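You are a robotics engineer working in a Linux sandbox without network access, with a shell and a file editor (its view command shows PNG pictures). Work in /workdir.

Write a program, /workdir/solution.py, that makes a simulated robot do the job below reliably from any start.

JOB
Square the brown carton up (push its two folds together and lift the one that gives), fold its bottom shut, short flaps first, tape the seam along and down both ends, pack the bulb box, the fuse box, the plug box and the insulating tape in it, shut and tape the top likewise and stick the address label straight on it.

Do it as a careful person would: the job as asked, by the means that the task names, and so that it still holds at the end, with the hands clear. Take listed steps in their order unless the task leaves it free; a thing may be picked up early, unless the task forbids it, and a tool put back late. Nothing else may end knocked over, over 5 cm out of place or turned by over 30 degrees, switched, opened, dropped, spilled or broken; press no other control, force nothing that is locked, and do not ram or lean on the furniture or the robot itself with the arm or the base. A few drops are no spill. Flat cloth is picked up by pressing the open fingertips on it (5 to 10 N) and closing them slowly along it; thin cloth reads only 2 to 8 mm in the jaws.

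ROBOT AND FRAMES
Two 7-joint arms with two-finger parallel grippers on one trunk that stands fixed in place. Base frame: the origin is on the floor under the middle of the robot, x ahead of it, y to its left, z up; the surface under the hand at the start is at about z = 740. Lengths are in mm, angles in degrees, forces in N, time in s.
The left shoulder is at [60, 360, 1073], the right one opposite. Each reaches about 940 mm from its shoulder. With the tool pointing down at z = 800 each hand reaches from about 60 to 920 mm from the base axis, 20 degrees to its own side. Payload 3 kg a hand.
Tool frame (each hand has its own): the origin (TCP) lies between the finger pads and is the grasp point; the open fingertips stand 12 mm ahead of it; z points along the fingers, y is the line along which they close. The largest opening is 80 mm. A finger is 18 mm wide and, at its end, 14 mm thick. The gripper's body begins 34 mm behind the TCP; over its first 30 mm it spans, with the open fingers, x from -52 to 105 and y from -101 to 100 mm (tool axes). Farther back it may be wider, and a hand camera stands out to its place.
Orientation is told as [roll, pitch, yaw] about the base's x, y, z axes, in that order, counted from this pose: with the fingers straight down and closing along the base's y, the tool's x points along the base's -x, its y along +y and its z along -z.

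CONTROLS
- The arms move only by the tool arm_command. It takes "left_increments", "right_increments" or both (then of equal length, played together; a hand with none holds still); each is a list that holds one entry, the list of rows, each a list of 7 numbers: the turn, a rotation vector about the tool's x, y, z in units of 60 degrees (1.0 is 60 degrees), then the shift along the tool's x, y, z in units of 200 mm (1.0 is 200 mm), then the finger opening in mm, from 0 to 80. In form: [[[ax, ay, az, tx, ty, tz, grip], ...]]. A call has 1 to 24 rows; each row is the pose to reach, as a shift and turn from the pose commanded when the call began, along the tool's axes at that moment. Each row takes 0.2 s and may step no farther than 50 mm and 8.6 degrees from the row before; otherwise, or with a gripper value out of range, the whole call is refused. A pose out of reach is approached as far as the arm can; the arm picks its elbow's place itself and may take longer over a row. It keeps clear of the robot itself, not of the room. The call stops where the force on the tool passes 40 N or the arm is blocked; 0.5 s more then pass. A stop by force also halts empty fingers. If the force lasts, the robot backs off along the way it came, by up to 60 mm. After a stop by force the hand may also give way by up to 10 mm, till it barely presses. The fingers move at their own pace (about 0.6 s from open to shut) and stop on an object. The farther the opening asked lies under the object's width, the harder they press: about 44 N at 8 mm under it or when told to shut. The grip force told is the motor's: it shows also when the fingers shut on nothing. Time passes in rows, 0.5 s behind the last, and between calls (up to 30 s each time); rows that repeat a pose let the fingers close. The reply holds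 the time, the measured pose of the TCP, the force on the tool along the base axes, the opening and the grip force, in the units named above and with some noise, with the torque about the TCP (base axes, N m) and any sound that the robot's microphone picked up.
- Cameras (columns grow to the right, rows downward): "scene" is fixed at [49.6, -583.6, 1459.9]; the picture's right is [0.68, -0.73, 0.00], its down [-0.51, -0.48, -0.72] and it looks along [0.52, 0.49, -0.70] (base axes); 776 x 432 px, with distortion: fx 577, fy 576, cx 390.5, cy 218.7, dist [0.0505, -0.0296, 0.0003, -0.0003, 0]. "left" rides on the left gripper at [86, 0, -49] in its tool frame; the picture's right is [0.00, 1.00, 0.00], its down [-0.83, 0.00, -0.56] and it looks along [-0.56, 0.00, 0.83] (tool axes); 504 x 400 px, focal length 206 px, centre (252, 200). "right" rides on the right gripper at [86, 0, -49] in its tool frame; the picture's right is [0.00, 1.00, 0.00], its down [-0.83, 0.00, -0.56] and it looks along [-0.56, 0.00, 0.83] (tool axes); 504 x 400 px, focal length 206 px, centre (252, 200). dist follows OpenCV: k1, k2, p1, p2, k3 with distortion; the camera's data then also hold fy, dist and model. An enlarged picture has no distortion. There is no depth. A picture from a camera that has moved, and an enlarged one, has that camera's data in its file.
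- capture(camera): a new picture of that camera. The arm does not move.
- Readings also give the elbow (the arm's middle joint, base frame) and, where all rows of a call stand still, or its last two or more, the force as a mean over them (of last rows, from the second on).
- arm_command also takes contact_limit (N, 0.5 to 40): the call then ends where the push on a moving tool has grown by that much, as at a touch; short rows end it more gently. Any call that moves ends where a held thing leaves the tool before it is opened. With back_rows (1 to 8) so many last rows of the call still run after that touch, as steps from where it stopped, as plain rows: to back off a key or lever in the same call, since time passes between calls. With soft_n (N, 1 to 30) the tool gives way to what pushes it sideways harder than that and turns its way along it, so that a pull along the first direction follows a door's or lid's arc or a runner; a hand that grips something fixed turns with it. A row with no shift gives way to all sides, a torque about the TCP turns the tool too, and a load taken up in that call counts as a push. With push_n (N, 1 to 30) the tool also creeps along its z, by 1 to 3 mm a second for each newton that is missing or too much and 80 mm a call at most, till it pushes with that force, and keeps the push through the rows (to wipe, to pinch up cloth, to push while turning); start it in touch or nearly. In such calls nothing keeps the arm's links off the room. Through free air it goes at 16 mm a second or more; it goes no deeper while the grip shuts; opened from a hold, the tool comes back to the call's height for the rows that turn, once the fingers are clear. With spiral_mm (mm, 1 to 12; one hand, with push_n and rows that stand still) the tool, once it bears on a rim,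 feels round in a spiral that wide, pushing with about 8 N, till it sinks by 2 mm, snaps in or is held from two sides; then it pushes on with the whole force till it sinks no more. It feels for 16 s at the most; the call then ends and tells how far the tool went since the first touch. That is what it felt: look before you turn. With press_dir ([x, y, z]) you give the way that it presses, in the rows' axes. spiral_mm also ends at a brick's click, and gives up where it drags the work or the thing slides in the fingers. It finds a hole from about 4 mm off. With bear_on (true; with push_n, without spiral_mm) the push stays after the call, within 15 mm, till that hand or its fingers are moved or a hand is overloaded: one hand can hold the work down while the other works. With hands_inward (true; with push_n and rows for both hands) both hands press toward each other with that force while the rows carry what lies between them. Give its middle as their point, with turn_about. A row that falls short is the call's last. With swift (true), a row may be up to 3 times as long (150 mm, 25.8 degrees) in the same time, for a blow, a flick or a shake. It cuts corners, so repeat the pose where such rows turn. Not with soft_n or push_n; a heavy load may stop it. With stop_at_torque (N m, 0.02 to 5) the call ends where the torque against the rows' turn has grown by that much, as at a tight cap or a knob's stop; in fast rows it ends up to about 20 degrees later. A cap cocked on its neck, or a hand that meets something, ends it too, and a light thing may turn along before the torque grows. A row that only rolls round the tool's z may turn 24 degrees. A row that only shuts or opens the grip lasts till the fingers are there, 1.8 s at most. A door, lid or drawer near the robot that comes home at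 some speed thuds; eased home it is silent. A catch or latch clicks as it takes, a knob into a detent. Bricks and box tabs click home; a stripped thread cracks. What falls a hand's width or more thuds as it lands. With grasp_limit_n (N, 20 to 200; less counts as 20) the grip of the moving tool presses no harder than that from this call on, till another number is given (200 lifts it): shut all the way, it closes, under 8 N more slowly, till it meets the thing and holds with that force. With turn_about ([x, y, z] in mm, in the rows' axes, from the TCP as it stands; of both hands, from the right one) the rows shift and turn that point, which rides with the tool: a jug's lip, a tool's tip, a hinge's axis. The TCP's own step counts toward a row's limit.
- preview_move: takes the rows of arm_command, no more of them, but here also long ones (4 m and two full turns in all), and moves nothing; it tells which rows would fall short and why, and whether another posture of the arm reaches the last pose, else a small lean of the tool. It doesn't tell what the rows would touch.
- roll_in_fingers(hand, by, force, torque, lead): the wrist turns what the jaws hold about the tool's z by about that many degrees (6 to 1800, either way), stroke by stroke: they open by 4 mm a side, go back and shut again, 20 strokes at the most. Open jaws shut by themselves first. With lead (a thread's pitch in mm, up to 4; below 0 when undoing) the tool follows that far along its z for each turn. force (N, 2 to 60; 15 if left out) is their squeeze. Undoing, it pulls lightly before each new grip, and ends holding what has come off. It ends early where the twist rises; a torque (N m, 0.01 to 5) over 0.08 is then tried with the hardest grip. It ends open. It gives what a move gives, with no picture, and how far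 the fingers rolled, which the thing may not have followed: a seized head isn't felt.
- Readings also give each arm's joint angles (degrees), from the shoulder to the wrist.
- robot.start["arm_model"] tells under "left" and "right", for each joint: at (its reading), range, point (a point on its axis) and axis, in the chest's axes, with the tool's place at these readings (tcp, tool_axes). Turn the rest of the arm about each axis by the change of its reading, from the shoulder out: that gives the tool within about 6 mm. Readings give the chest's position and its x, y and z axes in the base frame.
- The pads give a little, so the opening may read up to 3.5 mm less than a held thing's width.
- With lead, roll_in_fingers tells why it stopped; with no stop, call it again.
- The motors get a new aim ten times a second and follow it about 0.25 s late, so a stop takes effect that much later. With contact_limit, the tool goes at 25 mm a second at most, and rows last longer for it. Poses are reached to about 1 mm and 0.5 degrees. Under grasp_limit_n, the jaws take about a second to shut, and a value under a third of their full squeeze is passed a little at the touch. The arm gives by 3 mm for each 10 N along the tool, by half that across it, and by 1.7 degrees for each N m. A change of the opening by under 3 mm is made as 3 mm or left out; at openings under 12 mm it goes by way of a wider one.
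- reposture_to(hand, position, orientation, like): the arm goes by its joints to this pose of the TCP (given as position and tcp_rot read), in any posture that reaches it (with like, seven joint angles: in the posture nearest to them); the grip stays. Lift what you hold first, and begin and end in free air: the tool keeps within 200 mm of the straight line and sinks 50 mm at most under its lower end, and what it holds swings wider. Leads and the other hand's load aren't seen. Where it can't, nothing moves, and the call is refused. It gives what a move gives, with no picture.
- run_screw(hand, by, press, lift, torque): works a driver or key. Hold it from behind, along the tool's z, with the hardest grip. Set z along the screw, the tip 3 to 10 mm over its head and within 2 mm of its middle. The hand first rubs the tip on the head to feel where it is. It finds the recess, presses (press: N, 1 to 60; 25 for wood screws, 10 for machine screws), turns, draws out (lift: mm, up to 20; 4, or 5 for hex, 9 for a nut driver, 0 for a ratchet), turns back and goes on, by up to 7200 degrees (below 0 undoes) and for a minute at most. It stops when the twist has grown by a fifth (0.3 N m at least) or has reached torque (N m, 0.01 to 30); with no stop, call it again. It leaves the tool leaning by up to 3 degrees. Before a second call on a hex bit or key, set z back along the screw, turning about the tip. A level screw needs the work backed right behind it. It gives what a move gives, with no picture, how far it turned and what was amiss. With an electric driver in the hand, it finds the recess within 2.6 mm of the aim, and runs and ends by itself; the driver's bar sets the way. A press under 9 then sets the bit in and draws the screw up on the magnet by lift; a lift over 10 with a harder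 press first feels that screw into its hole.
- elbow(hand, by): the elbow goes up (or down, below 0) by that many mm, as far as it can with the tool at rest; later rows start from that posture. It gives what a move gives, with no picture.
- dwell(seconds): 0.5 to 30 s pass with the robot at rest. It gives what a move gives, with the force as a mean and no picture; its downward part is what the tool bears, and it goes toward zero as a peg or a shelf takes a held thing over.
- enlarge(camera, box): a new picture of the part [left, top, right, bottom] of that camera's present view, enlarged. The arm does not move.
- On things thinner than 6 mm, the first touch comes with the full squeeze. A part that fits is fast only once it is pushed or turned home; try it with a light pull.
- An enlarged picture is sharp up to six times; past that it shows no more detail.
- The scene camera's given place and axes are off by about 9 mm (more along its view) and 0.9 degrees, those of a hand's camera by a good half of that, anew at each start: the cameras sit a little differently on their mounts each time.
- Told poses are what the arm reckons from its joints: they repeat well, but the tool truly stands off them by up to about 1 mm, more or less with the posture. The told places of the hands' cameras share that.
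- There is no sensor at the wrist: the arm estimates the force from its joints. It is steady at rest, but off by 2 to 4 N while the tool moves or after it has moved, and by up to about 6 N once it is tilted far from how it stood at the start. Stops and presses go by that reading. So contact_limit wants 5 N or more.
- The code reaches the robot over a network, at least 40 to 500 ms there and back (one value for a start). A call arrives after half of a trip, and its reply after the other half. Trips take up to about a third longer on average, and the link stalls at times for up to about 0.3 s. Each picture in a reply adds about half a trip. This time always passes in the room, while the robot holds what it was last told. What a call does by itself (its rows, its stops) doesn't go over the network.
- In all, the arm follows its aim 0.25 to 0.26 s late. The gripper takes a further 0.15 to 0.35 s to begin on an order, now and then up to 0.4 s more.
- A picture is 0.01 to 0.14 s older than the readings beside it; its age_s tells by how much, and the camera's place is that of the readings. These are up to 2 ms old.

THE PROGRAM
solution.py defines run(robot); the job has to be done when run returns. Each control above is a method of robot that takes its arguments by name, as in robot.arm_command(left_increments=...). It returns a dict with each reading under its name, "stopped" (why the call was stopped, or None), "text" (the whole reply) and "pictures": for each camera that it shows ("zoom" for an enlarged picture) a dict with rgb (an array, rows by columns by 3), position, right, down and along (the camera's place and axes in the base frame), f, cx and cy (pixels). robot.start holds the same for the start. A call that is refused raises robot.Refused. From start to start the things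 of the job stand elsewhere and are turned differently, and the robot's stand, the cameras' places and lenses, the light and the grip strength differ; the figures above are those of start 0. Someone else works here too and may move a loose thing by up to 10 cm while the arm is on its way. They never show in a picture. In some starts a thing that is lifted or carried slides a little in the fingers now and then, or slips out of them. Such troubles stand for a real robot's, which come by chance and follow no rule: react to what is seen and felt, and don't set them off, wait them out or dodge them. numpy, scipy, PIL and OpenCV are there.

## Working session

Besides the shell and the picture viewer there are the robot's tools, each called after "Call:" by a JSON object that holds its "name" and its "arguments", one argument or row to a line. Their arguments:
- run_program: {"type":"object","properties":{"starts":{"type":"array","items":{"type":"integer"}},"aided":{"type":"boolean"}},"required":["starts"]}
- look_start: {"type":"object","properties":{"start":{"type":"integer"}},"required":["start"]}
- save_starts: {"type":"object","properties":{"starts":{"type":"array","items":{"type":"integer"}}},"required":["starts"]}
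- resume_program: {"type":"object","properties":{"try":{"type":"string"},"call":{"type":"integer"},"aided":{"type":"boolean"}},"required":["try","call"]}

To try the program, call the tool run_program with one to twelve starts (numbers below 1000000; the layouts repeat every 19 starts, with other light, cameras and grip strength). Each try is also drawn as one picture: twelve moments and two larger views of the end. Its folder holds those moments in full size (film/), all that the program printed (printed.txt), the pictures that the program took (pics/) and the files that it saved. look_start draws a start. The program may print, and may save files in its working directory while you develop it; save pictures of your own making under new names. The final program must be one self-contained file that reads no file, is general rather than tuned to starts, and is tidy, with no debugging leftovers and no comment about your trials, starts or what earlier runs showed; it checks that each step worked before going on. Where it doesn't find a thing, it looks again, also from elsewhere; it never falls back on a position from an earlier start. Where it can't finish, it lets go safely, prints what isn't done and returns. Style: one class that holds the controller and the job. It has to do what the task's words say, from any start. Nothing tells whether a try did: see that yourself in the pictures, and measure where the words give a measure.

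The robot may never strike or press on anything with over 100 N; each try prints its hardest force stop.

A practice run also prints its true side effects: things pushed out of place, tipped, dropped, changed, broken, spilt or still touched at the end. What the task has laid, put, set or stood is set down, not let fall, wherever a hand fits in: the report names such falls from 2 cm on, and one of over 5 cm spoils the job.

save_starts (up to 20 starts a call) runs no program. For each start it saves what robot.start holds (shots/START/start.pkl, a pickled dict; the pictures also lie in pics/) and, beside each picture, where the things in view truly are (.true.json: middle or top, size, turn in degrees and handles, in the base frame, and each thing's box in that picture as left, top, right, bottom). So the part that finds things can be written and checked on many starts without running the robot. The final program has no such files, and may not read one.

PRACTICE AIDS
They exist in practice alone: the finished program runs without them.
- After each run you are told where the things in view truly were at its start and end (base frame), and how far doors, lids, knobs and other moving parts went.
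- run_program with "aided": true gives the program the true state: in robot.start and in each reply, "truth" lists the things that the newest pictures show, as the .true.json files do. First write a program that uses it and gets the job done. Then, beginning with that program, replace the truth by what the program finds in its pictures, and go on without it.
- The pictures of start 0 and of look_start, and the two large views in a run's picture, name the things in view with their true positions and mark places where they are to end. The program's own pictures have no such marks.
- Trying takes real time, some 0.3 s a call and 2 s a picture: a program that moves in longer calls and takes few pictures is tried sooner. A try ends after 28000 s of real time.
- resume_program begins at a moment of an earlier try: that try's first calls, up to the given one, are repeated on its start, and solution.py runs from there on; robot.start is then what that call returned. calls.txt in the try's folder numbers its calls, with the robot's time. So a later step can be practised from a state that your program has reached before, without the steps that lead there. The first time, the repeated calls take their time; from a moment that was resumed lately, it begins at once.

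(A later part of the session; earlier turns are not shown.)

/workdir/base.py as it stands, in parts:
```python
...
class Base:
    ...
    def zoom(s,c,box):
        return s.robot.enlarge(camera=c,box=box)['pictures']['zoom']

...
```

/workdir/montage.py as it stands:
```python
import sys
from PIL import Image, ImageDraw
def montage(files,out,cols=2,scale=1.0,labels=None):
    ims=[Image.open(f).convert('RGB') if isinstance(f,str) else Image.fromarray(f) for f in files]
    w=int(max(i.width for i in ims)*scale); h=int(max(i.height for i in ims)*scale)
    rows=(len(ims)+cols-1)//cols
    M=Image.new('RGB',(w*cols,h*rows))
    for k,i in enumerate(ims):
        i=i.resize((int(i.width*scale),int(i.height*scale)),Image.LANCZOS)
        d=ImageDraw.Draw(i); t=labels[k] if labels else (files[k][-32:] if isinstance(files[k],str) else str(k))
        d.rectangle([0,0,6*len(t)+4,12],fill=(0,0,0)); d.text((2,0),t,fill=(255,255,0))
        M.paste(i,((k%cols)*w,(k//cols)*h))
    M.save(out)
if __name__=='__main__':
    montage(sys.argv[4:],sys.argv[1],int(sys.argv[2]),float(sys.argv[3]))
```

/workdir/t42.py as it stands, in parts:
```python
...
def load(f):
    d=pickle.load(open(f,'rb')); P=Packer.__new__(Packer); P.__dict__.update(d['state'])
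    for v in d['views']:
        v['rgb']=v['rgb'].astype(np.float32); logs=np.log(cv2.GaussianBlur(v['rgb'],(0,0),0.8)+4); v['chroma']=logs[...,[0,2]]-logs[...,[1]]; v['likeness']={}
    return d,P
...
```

View /workdir/v/a.png

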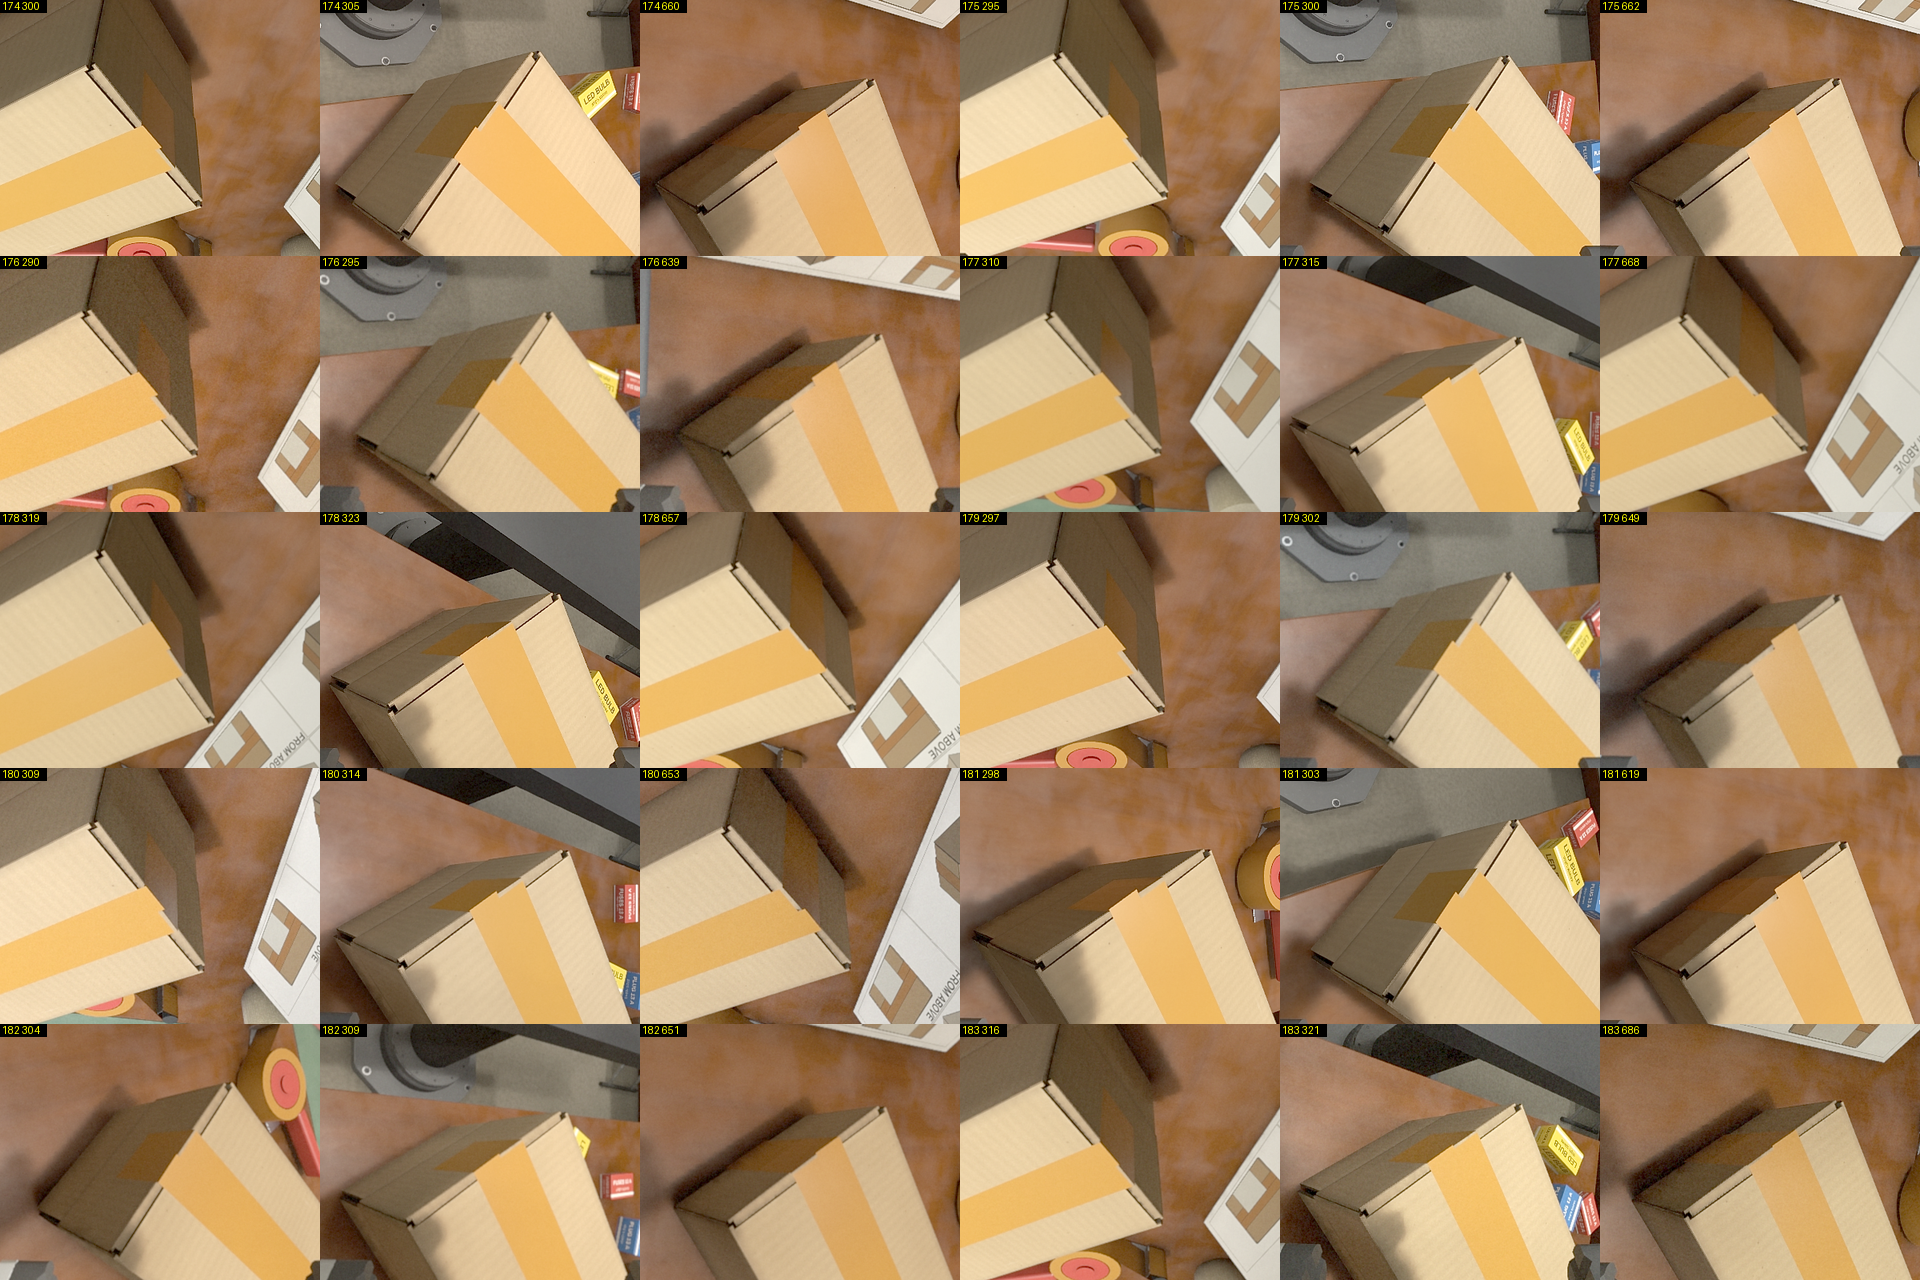

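```bash
cd /workdir && cat > vf3.py <<'E'
import glob,json,sys,numpy as np
from PIL import Image
from montage import montage
run=sys.argv[1]; starts=eval(sys.argv[2]); extra=eval(sys.argv[3]); ims=[];L=[]
def add(s,n,f):
    a=np.array(Image.open(f[:-4]+'png').convert('RGB').resize((504,400)))
    ims.append((255*np.clip((a/255)**0.6,0,1)).astype('uint8')); L.append(f'{s} {n}')
for s in starts:
    A=[]
    for f in sorted(glob.glob(f'runs/{run}_start{s}/pics/*.json')):
        j=json.load(open(f)); A.append((int(f.split('/')[-1][:3]),f,np.degrees(np.arcsin(-j['along'][2])),j['position'][2],f.split('_')[-1][:-5]))
    top=[a for a in A if a[4]=='zoom' and 38<a[2]<62 and 985<a[3]<1075 and a[0]>500][0][0]
    Z={a[0] for a in A if a[4]=='zoom'}
    steep=[a for a in A if a[4]=='zoom' and a[2]>66 and top-210<a[0]<top-110]
    print(s,top,[(a[0],round(a[2]),round(a[3])) for a in steep])
    add(s,*steep[-1][:2])
for s in extra:
    F=sorted(glob.glob(f'runs/{run}_start{s}/pics/*zoom.json'))[-6:]
    for f in F:
        j=json.load(open(f))
        print(s,f[-13:],round(np.degrees(np.arcsin(-j['along'][2]))),j['position'])
montage(ims,'v/a.png',4,0.9,L)
E
python3 vf3.py 135 "range(174,184)" "[179,180]"
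```

```text
174 660 [(463, 81, 948)]
175 662 [(542, 85, 1118)]
176 639 []Traceback (most recent call last):
  File "/workdir/vf3.py", line 16, in <module>
    add(s,*steep[-1][:2])
           ~~~~~^^^^
IndexError: list index out of range
```

View /workdir/v/a.png

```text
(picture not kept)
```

```bash
cd /workdir && python3 - <<'E'
import glob,json,numpy as np
for s in range(174,184):
    out=[]
    for f in sorted(glob.glob(f'runs/135_start{s}/pics/*.json')):
        j=json.load(open(f)); n=int(f.split('/')[-1][:3]); k=f.split('_')[-1][0]
        if n>420: out.append(f"{n}{k}:{np.degrees(np.arcsin(-j['along'][2])):.0f}")
    print(s,' '.join(out))
E
```

```text
174 431l:46 439z:86 451r:86 456r:87 463z:81 479r:81 483r:81 490z:55 491z:55 503z:55 504z:55 520z:55 521z:55 534z:55 535z:55 549z:55 550z:55 564z:55 565z:55 569z:39 590z:15 648z:39 653z:55 654z:55 660z:55 665z:55 671z:65 711z:55 712z:55 717z:75
175 423z:81 436r:81 441r:81 448z:55 449z:55 459z:55 460z:55 476z:55 477z:55 490z:55 491z:55 505z:55 506z:55 521z:55 522z:55 527z:38 541r:85 542z:85 547z:55 548z:55 553z:38 568z:38 570z:38 589z:15 648z:38 655z:55 656z:55 662z:55 667z:55 673z:65 712z:55 713z:55 718z:75
176 423z:81 437r:81 442r:81 450z:55 451z:55 465z:55 466z:55 477z:55 478z:55 494z:55 495z:55 496z:55 497z:55 510z:55 511z:55 525z:55 526z:55 541z:55 542z:55 548z:39 567z:15 626z:39 632z:55 633z:55 639z:55 645z:55 651z:65 690z:55 691z:55 696z:75
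177 421z:55 427z:76 437r:76 441r:76 444z:86 459r:86 464r:86 467z:81 475r:81 480r:81 487z:55 488z:55 499z:55 500z:55 515z:55 516z:55 529z:55 530z:55 544z:55 545z:55 563z:55 564z:55 568z:39 591z:15 657z:39 663z:55 664z:55 668z:45 674z:55 679z:65 718z:55 719z:55 723z:75
178 427z:86 438l:86 444l:86 449z:81 460l:81 464l:81 469z:55 470z:55 481z:55 482z:55 494z:55 495z:55 508z:55 509z:55 524z:55 525z:55 537z:55 538z:55 558z:55 559z:55 564z:39 587z:-0 647z:39 652z:55 653z:55 657z:45 663z:55 668z:65 707z:55 708z:55 713z:75
179 428r:86 434r:86 440z:81 453r:81 458r:81 466z:55 467z:55 478z:55 479z:55 495z:55 496z:55 509z:55 510z:55 524z:55 525z:55 539z:55 540z:55 544z:38 565z:15 623r:85 624z:85 628r:65 629z:65 635z:55 636z:55 637z:55 638z:55 642z:55 643z:55 649z:55 655z:55 661z:65 701z:55 702z:55 707z:75 738z:56 749r:85 750z:85 753r:65 754z:65 760z:55 761z:55 766z:38 783z:38
180 427l:51 436z:86 449r:86 454r:87 457z:81 466r:81 470r:81 477z:55 478z:55 490z:55 491z:55 506z:55 507z:55 519z:55 521z:55 532z:55 533z:55 551z:55 552z:55 557z:39 580z:30 636r:85 637z:85 641z:55 642z:55 643z:55 644z:55 648z:55 649z:55 653z:45 659z:55 664z:65 703z:55 704z:55 709z:75 741z:38 756z:38
181 424z:81 438r:81 443r:81 451z:55 452z:55 462z:55 463z:55 479z:55 480z:55 493z:55 494z:55 508z:55 509z:55 523z:55 524z:55 529z:39 548z:15 607z:39 612z:55 613z:55 619z:55 625z:55 631z:65 670z:55 671z:55 676z:75
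182 425l:85 426z:85 429l:65 430z:65 436z:86 446r:86 451r:86 454z:81 463r:81 467r:81 475z:55 476z:55 488z:55 489z:55 505z:55 506z:55 519z:55 520z:55 534z:55 535z:55 550z:55 551z:55 555z:39 579z:0 639z:39 644z:55 645z:55 651z:55 656z:55 662z:65 703z:55 704z:55 709z:75
183 423r:76 427r:76 431z:86 442r:86 448r:87 451z:76 466r:85 467z:85 471z:66 490r:66 495r:66 504z:55 505z:55 516z:55 517z:55 535z:55 536z:55 551z:55 552z:55 566z:55 567z:55 583z:55 584z:55 588z:38 613z:0 674z:39 679z:55 680z:55 686z:55 691z:55 697z:65 738z:55 739z:55 744z:75
```

```bash
cd /workdir && python3 - <<'E'
import glob,numpy as np
from PIL import Image
from montage import montage
sel=[(174,483),(175,441),(176,442),(177,480),(178,464),(179,458),(180,470),(181,443),(182,467),(183,495),(179,707),(180,709),(175,542),(177,421),(179,624),(180,637)]
ims=[];L=[]
for s,n in sel:
    f=glob.glob(f'runs/135_start{s}/pics/{n:03d}_*.png')[0]
    a=np.array(Image.open(f).convert('RGB').resize((504,400)))
    ims.append((255*(a/255)**0.65).astype('uint8')); L.append(f'{s} {n}')
montage(ims,'v/a.png',4,0.9,L)
E
```

```text
(no output)
```

View /workdir/v/a.png

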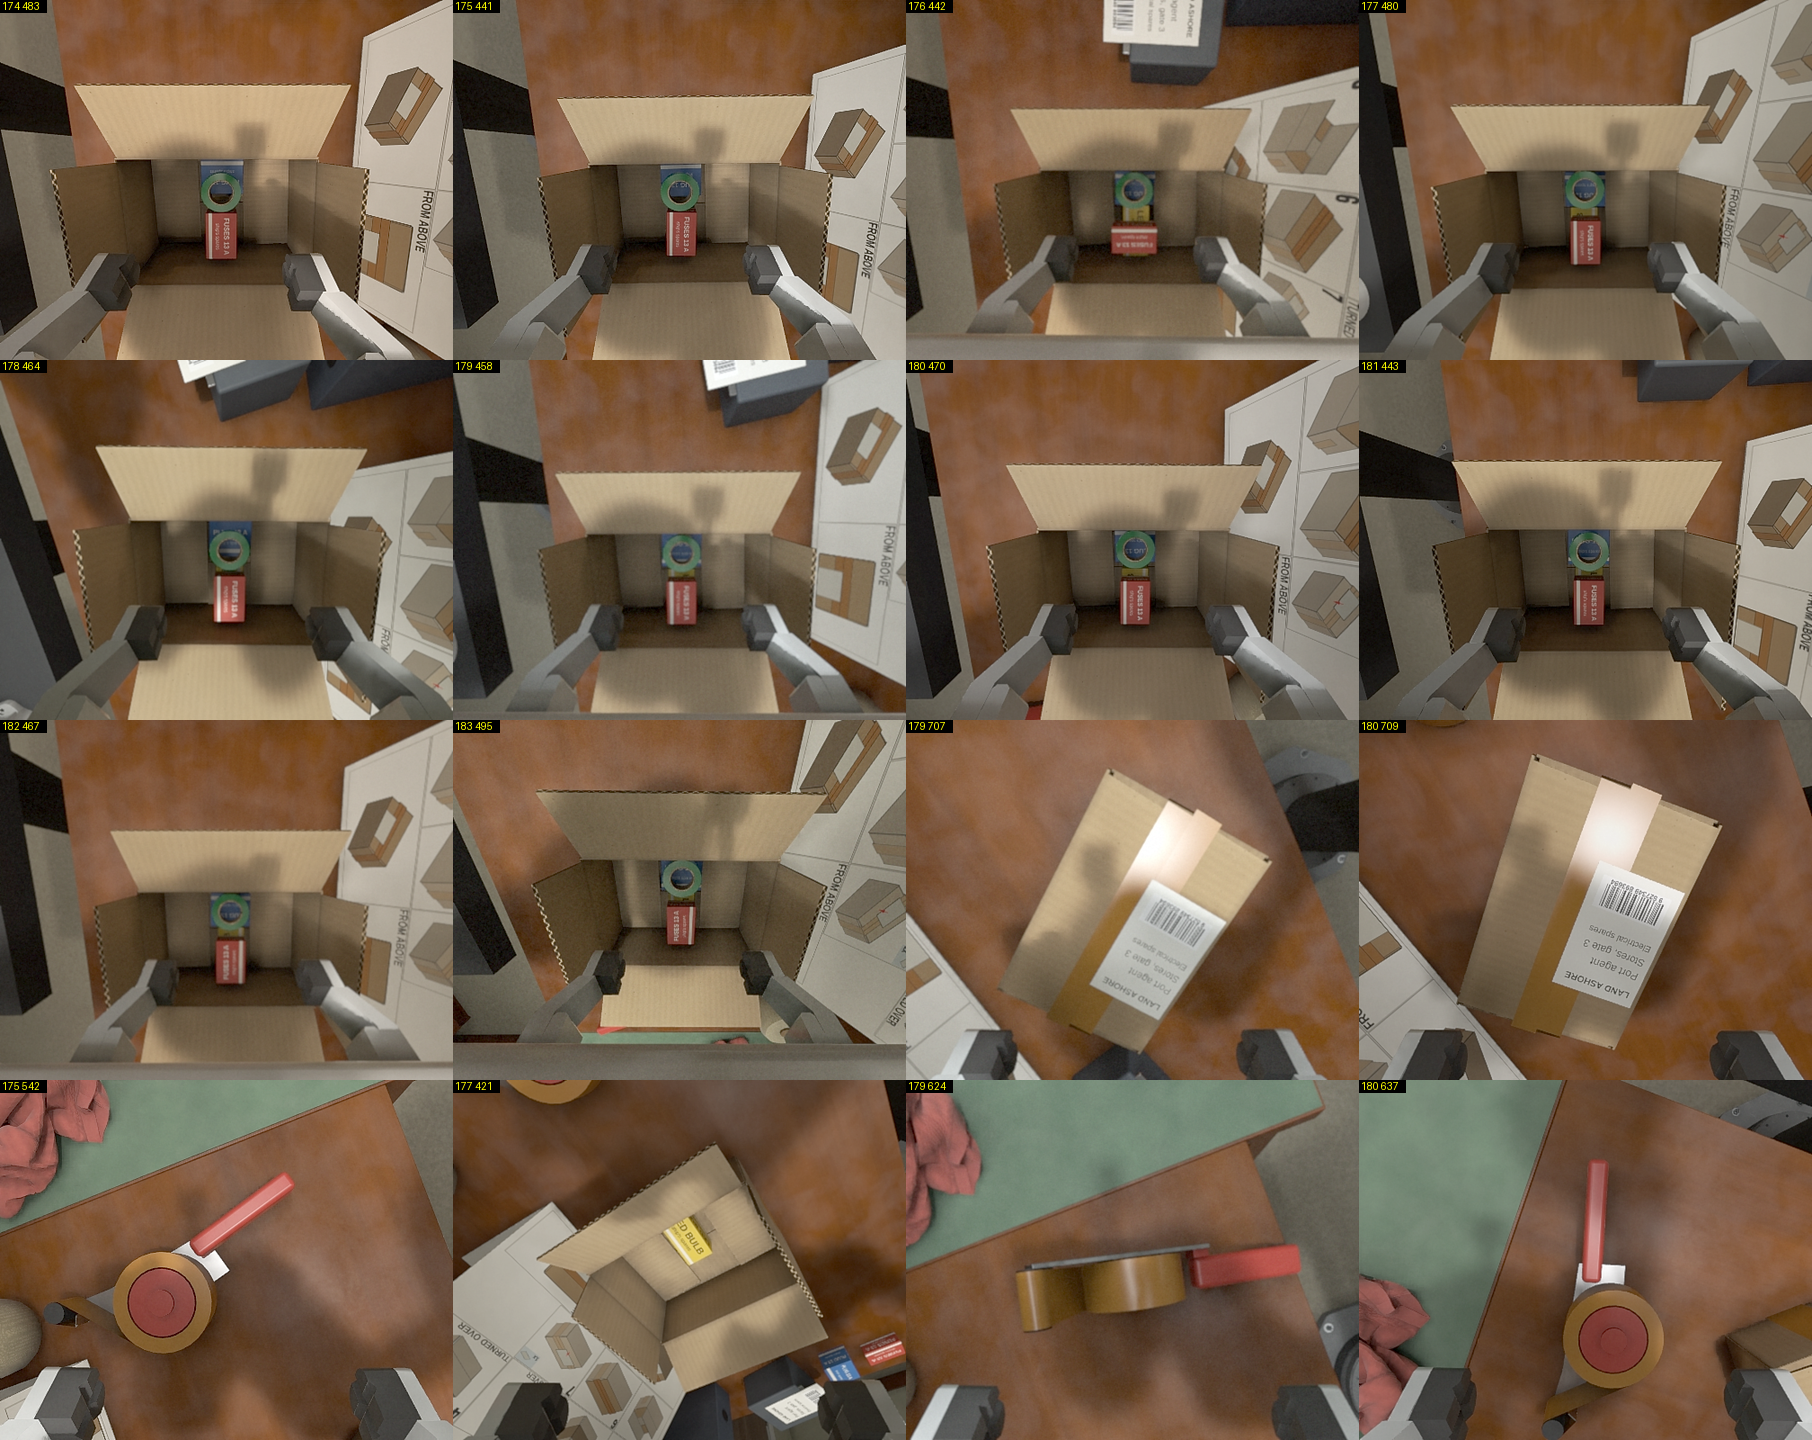

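```bash
cd /workdir && python3 - <<'E'
import glob,numpy as np,json
from PIL import Image
from montage import montage
sel=[(174,456),(179,434),(180,454),(182,451),(183,448)]
F=sorted(glob.glob('runs/135_start177/pics/*.png')); N=[int(f.split('/')[-1][:3]) for f in F]
sel+=[(177,n) for n in N if 395<n<442]
ims=[];L=[]
for s,n in sel:
    f=glob.glob(f'runs/135_start{s}/pics/{n:03d}_*.png')[0]
    a=np.array(Image.open(f).convert('RGB').resize((504,400)))
    ims.append((255*(a/255)**0.65).astype('uint8')); L.append(f'{s} {n}')
montage(ims,'v/a.png',5,0.75,L)
E
cmp solution.py final_135.py && cmp solution.py runs/135_start183/solution.py && echo same
```

```text
same
```

View /workdir/v/a.png

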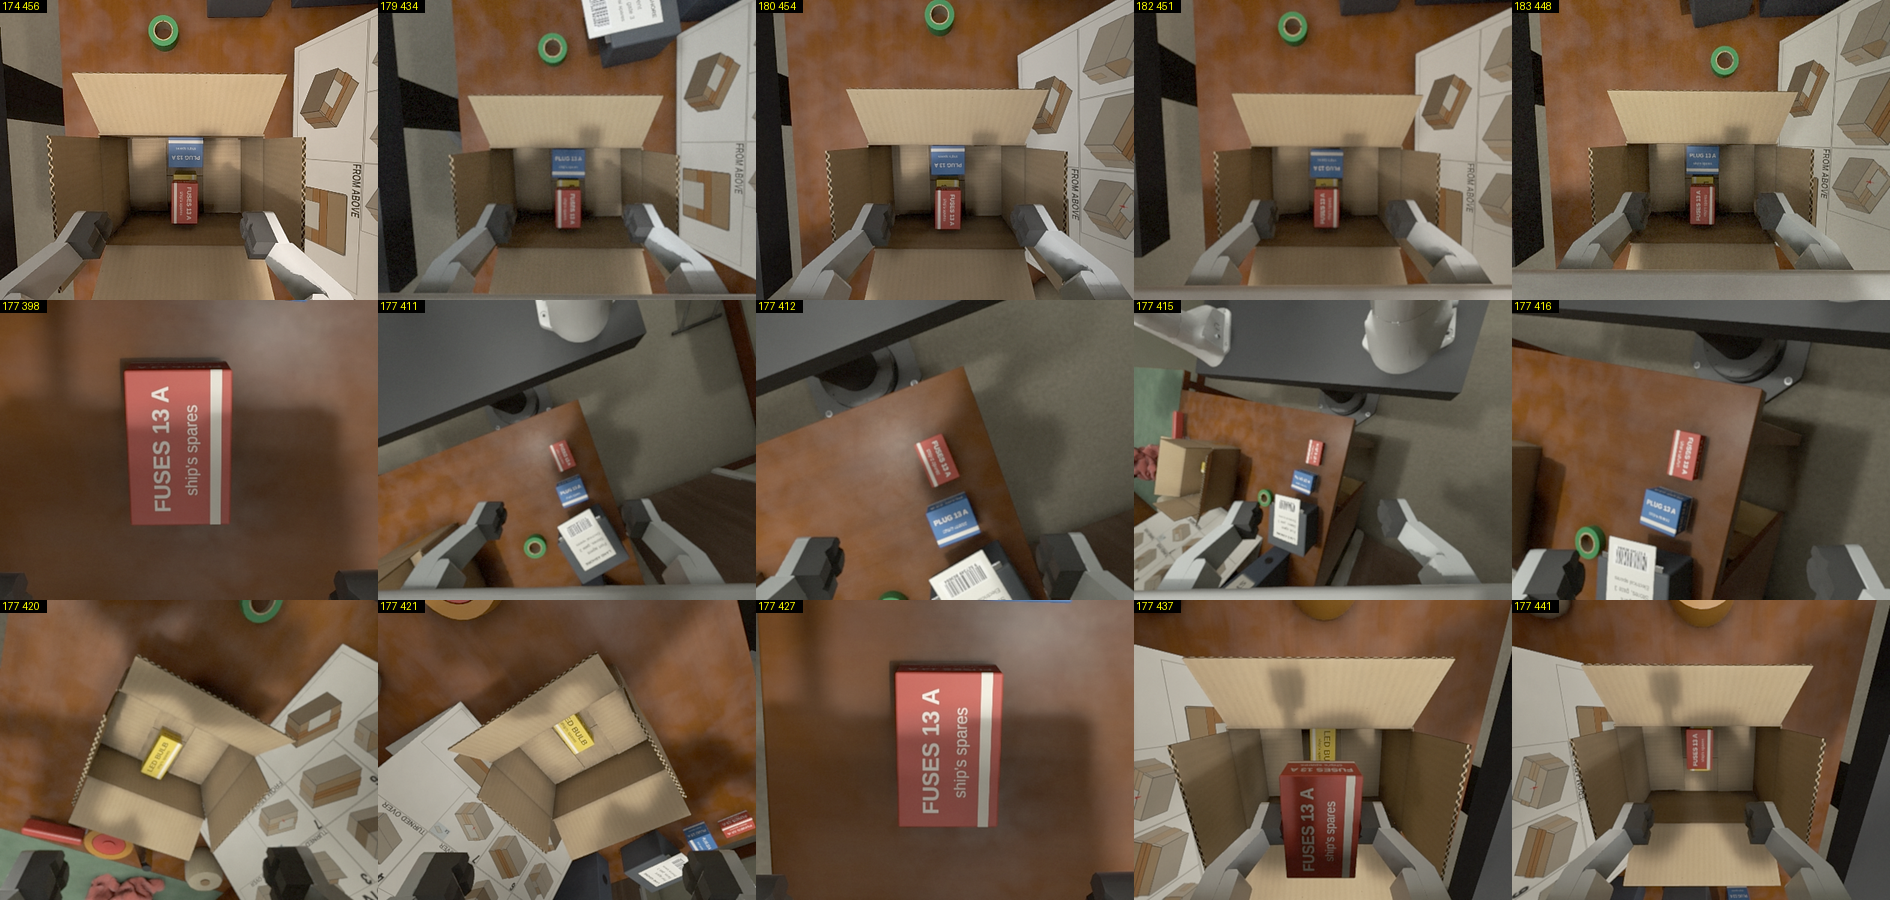

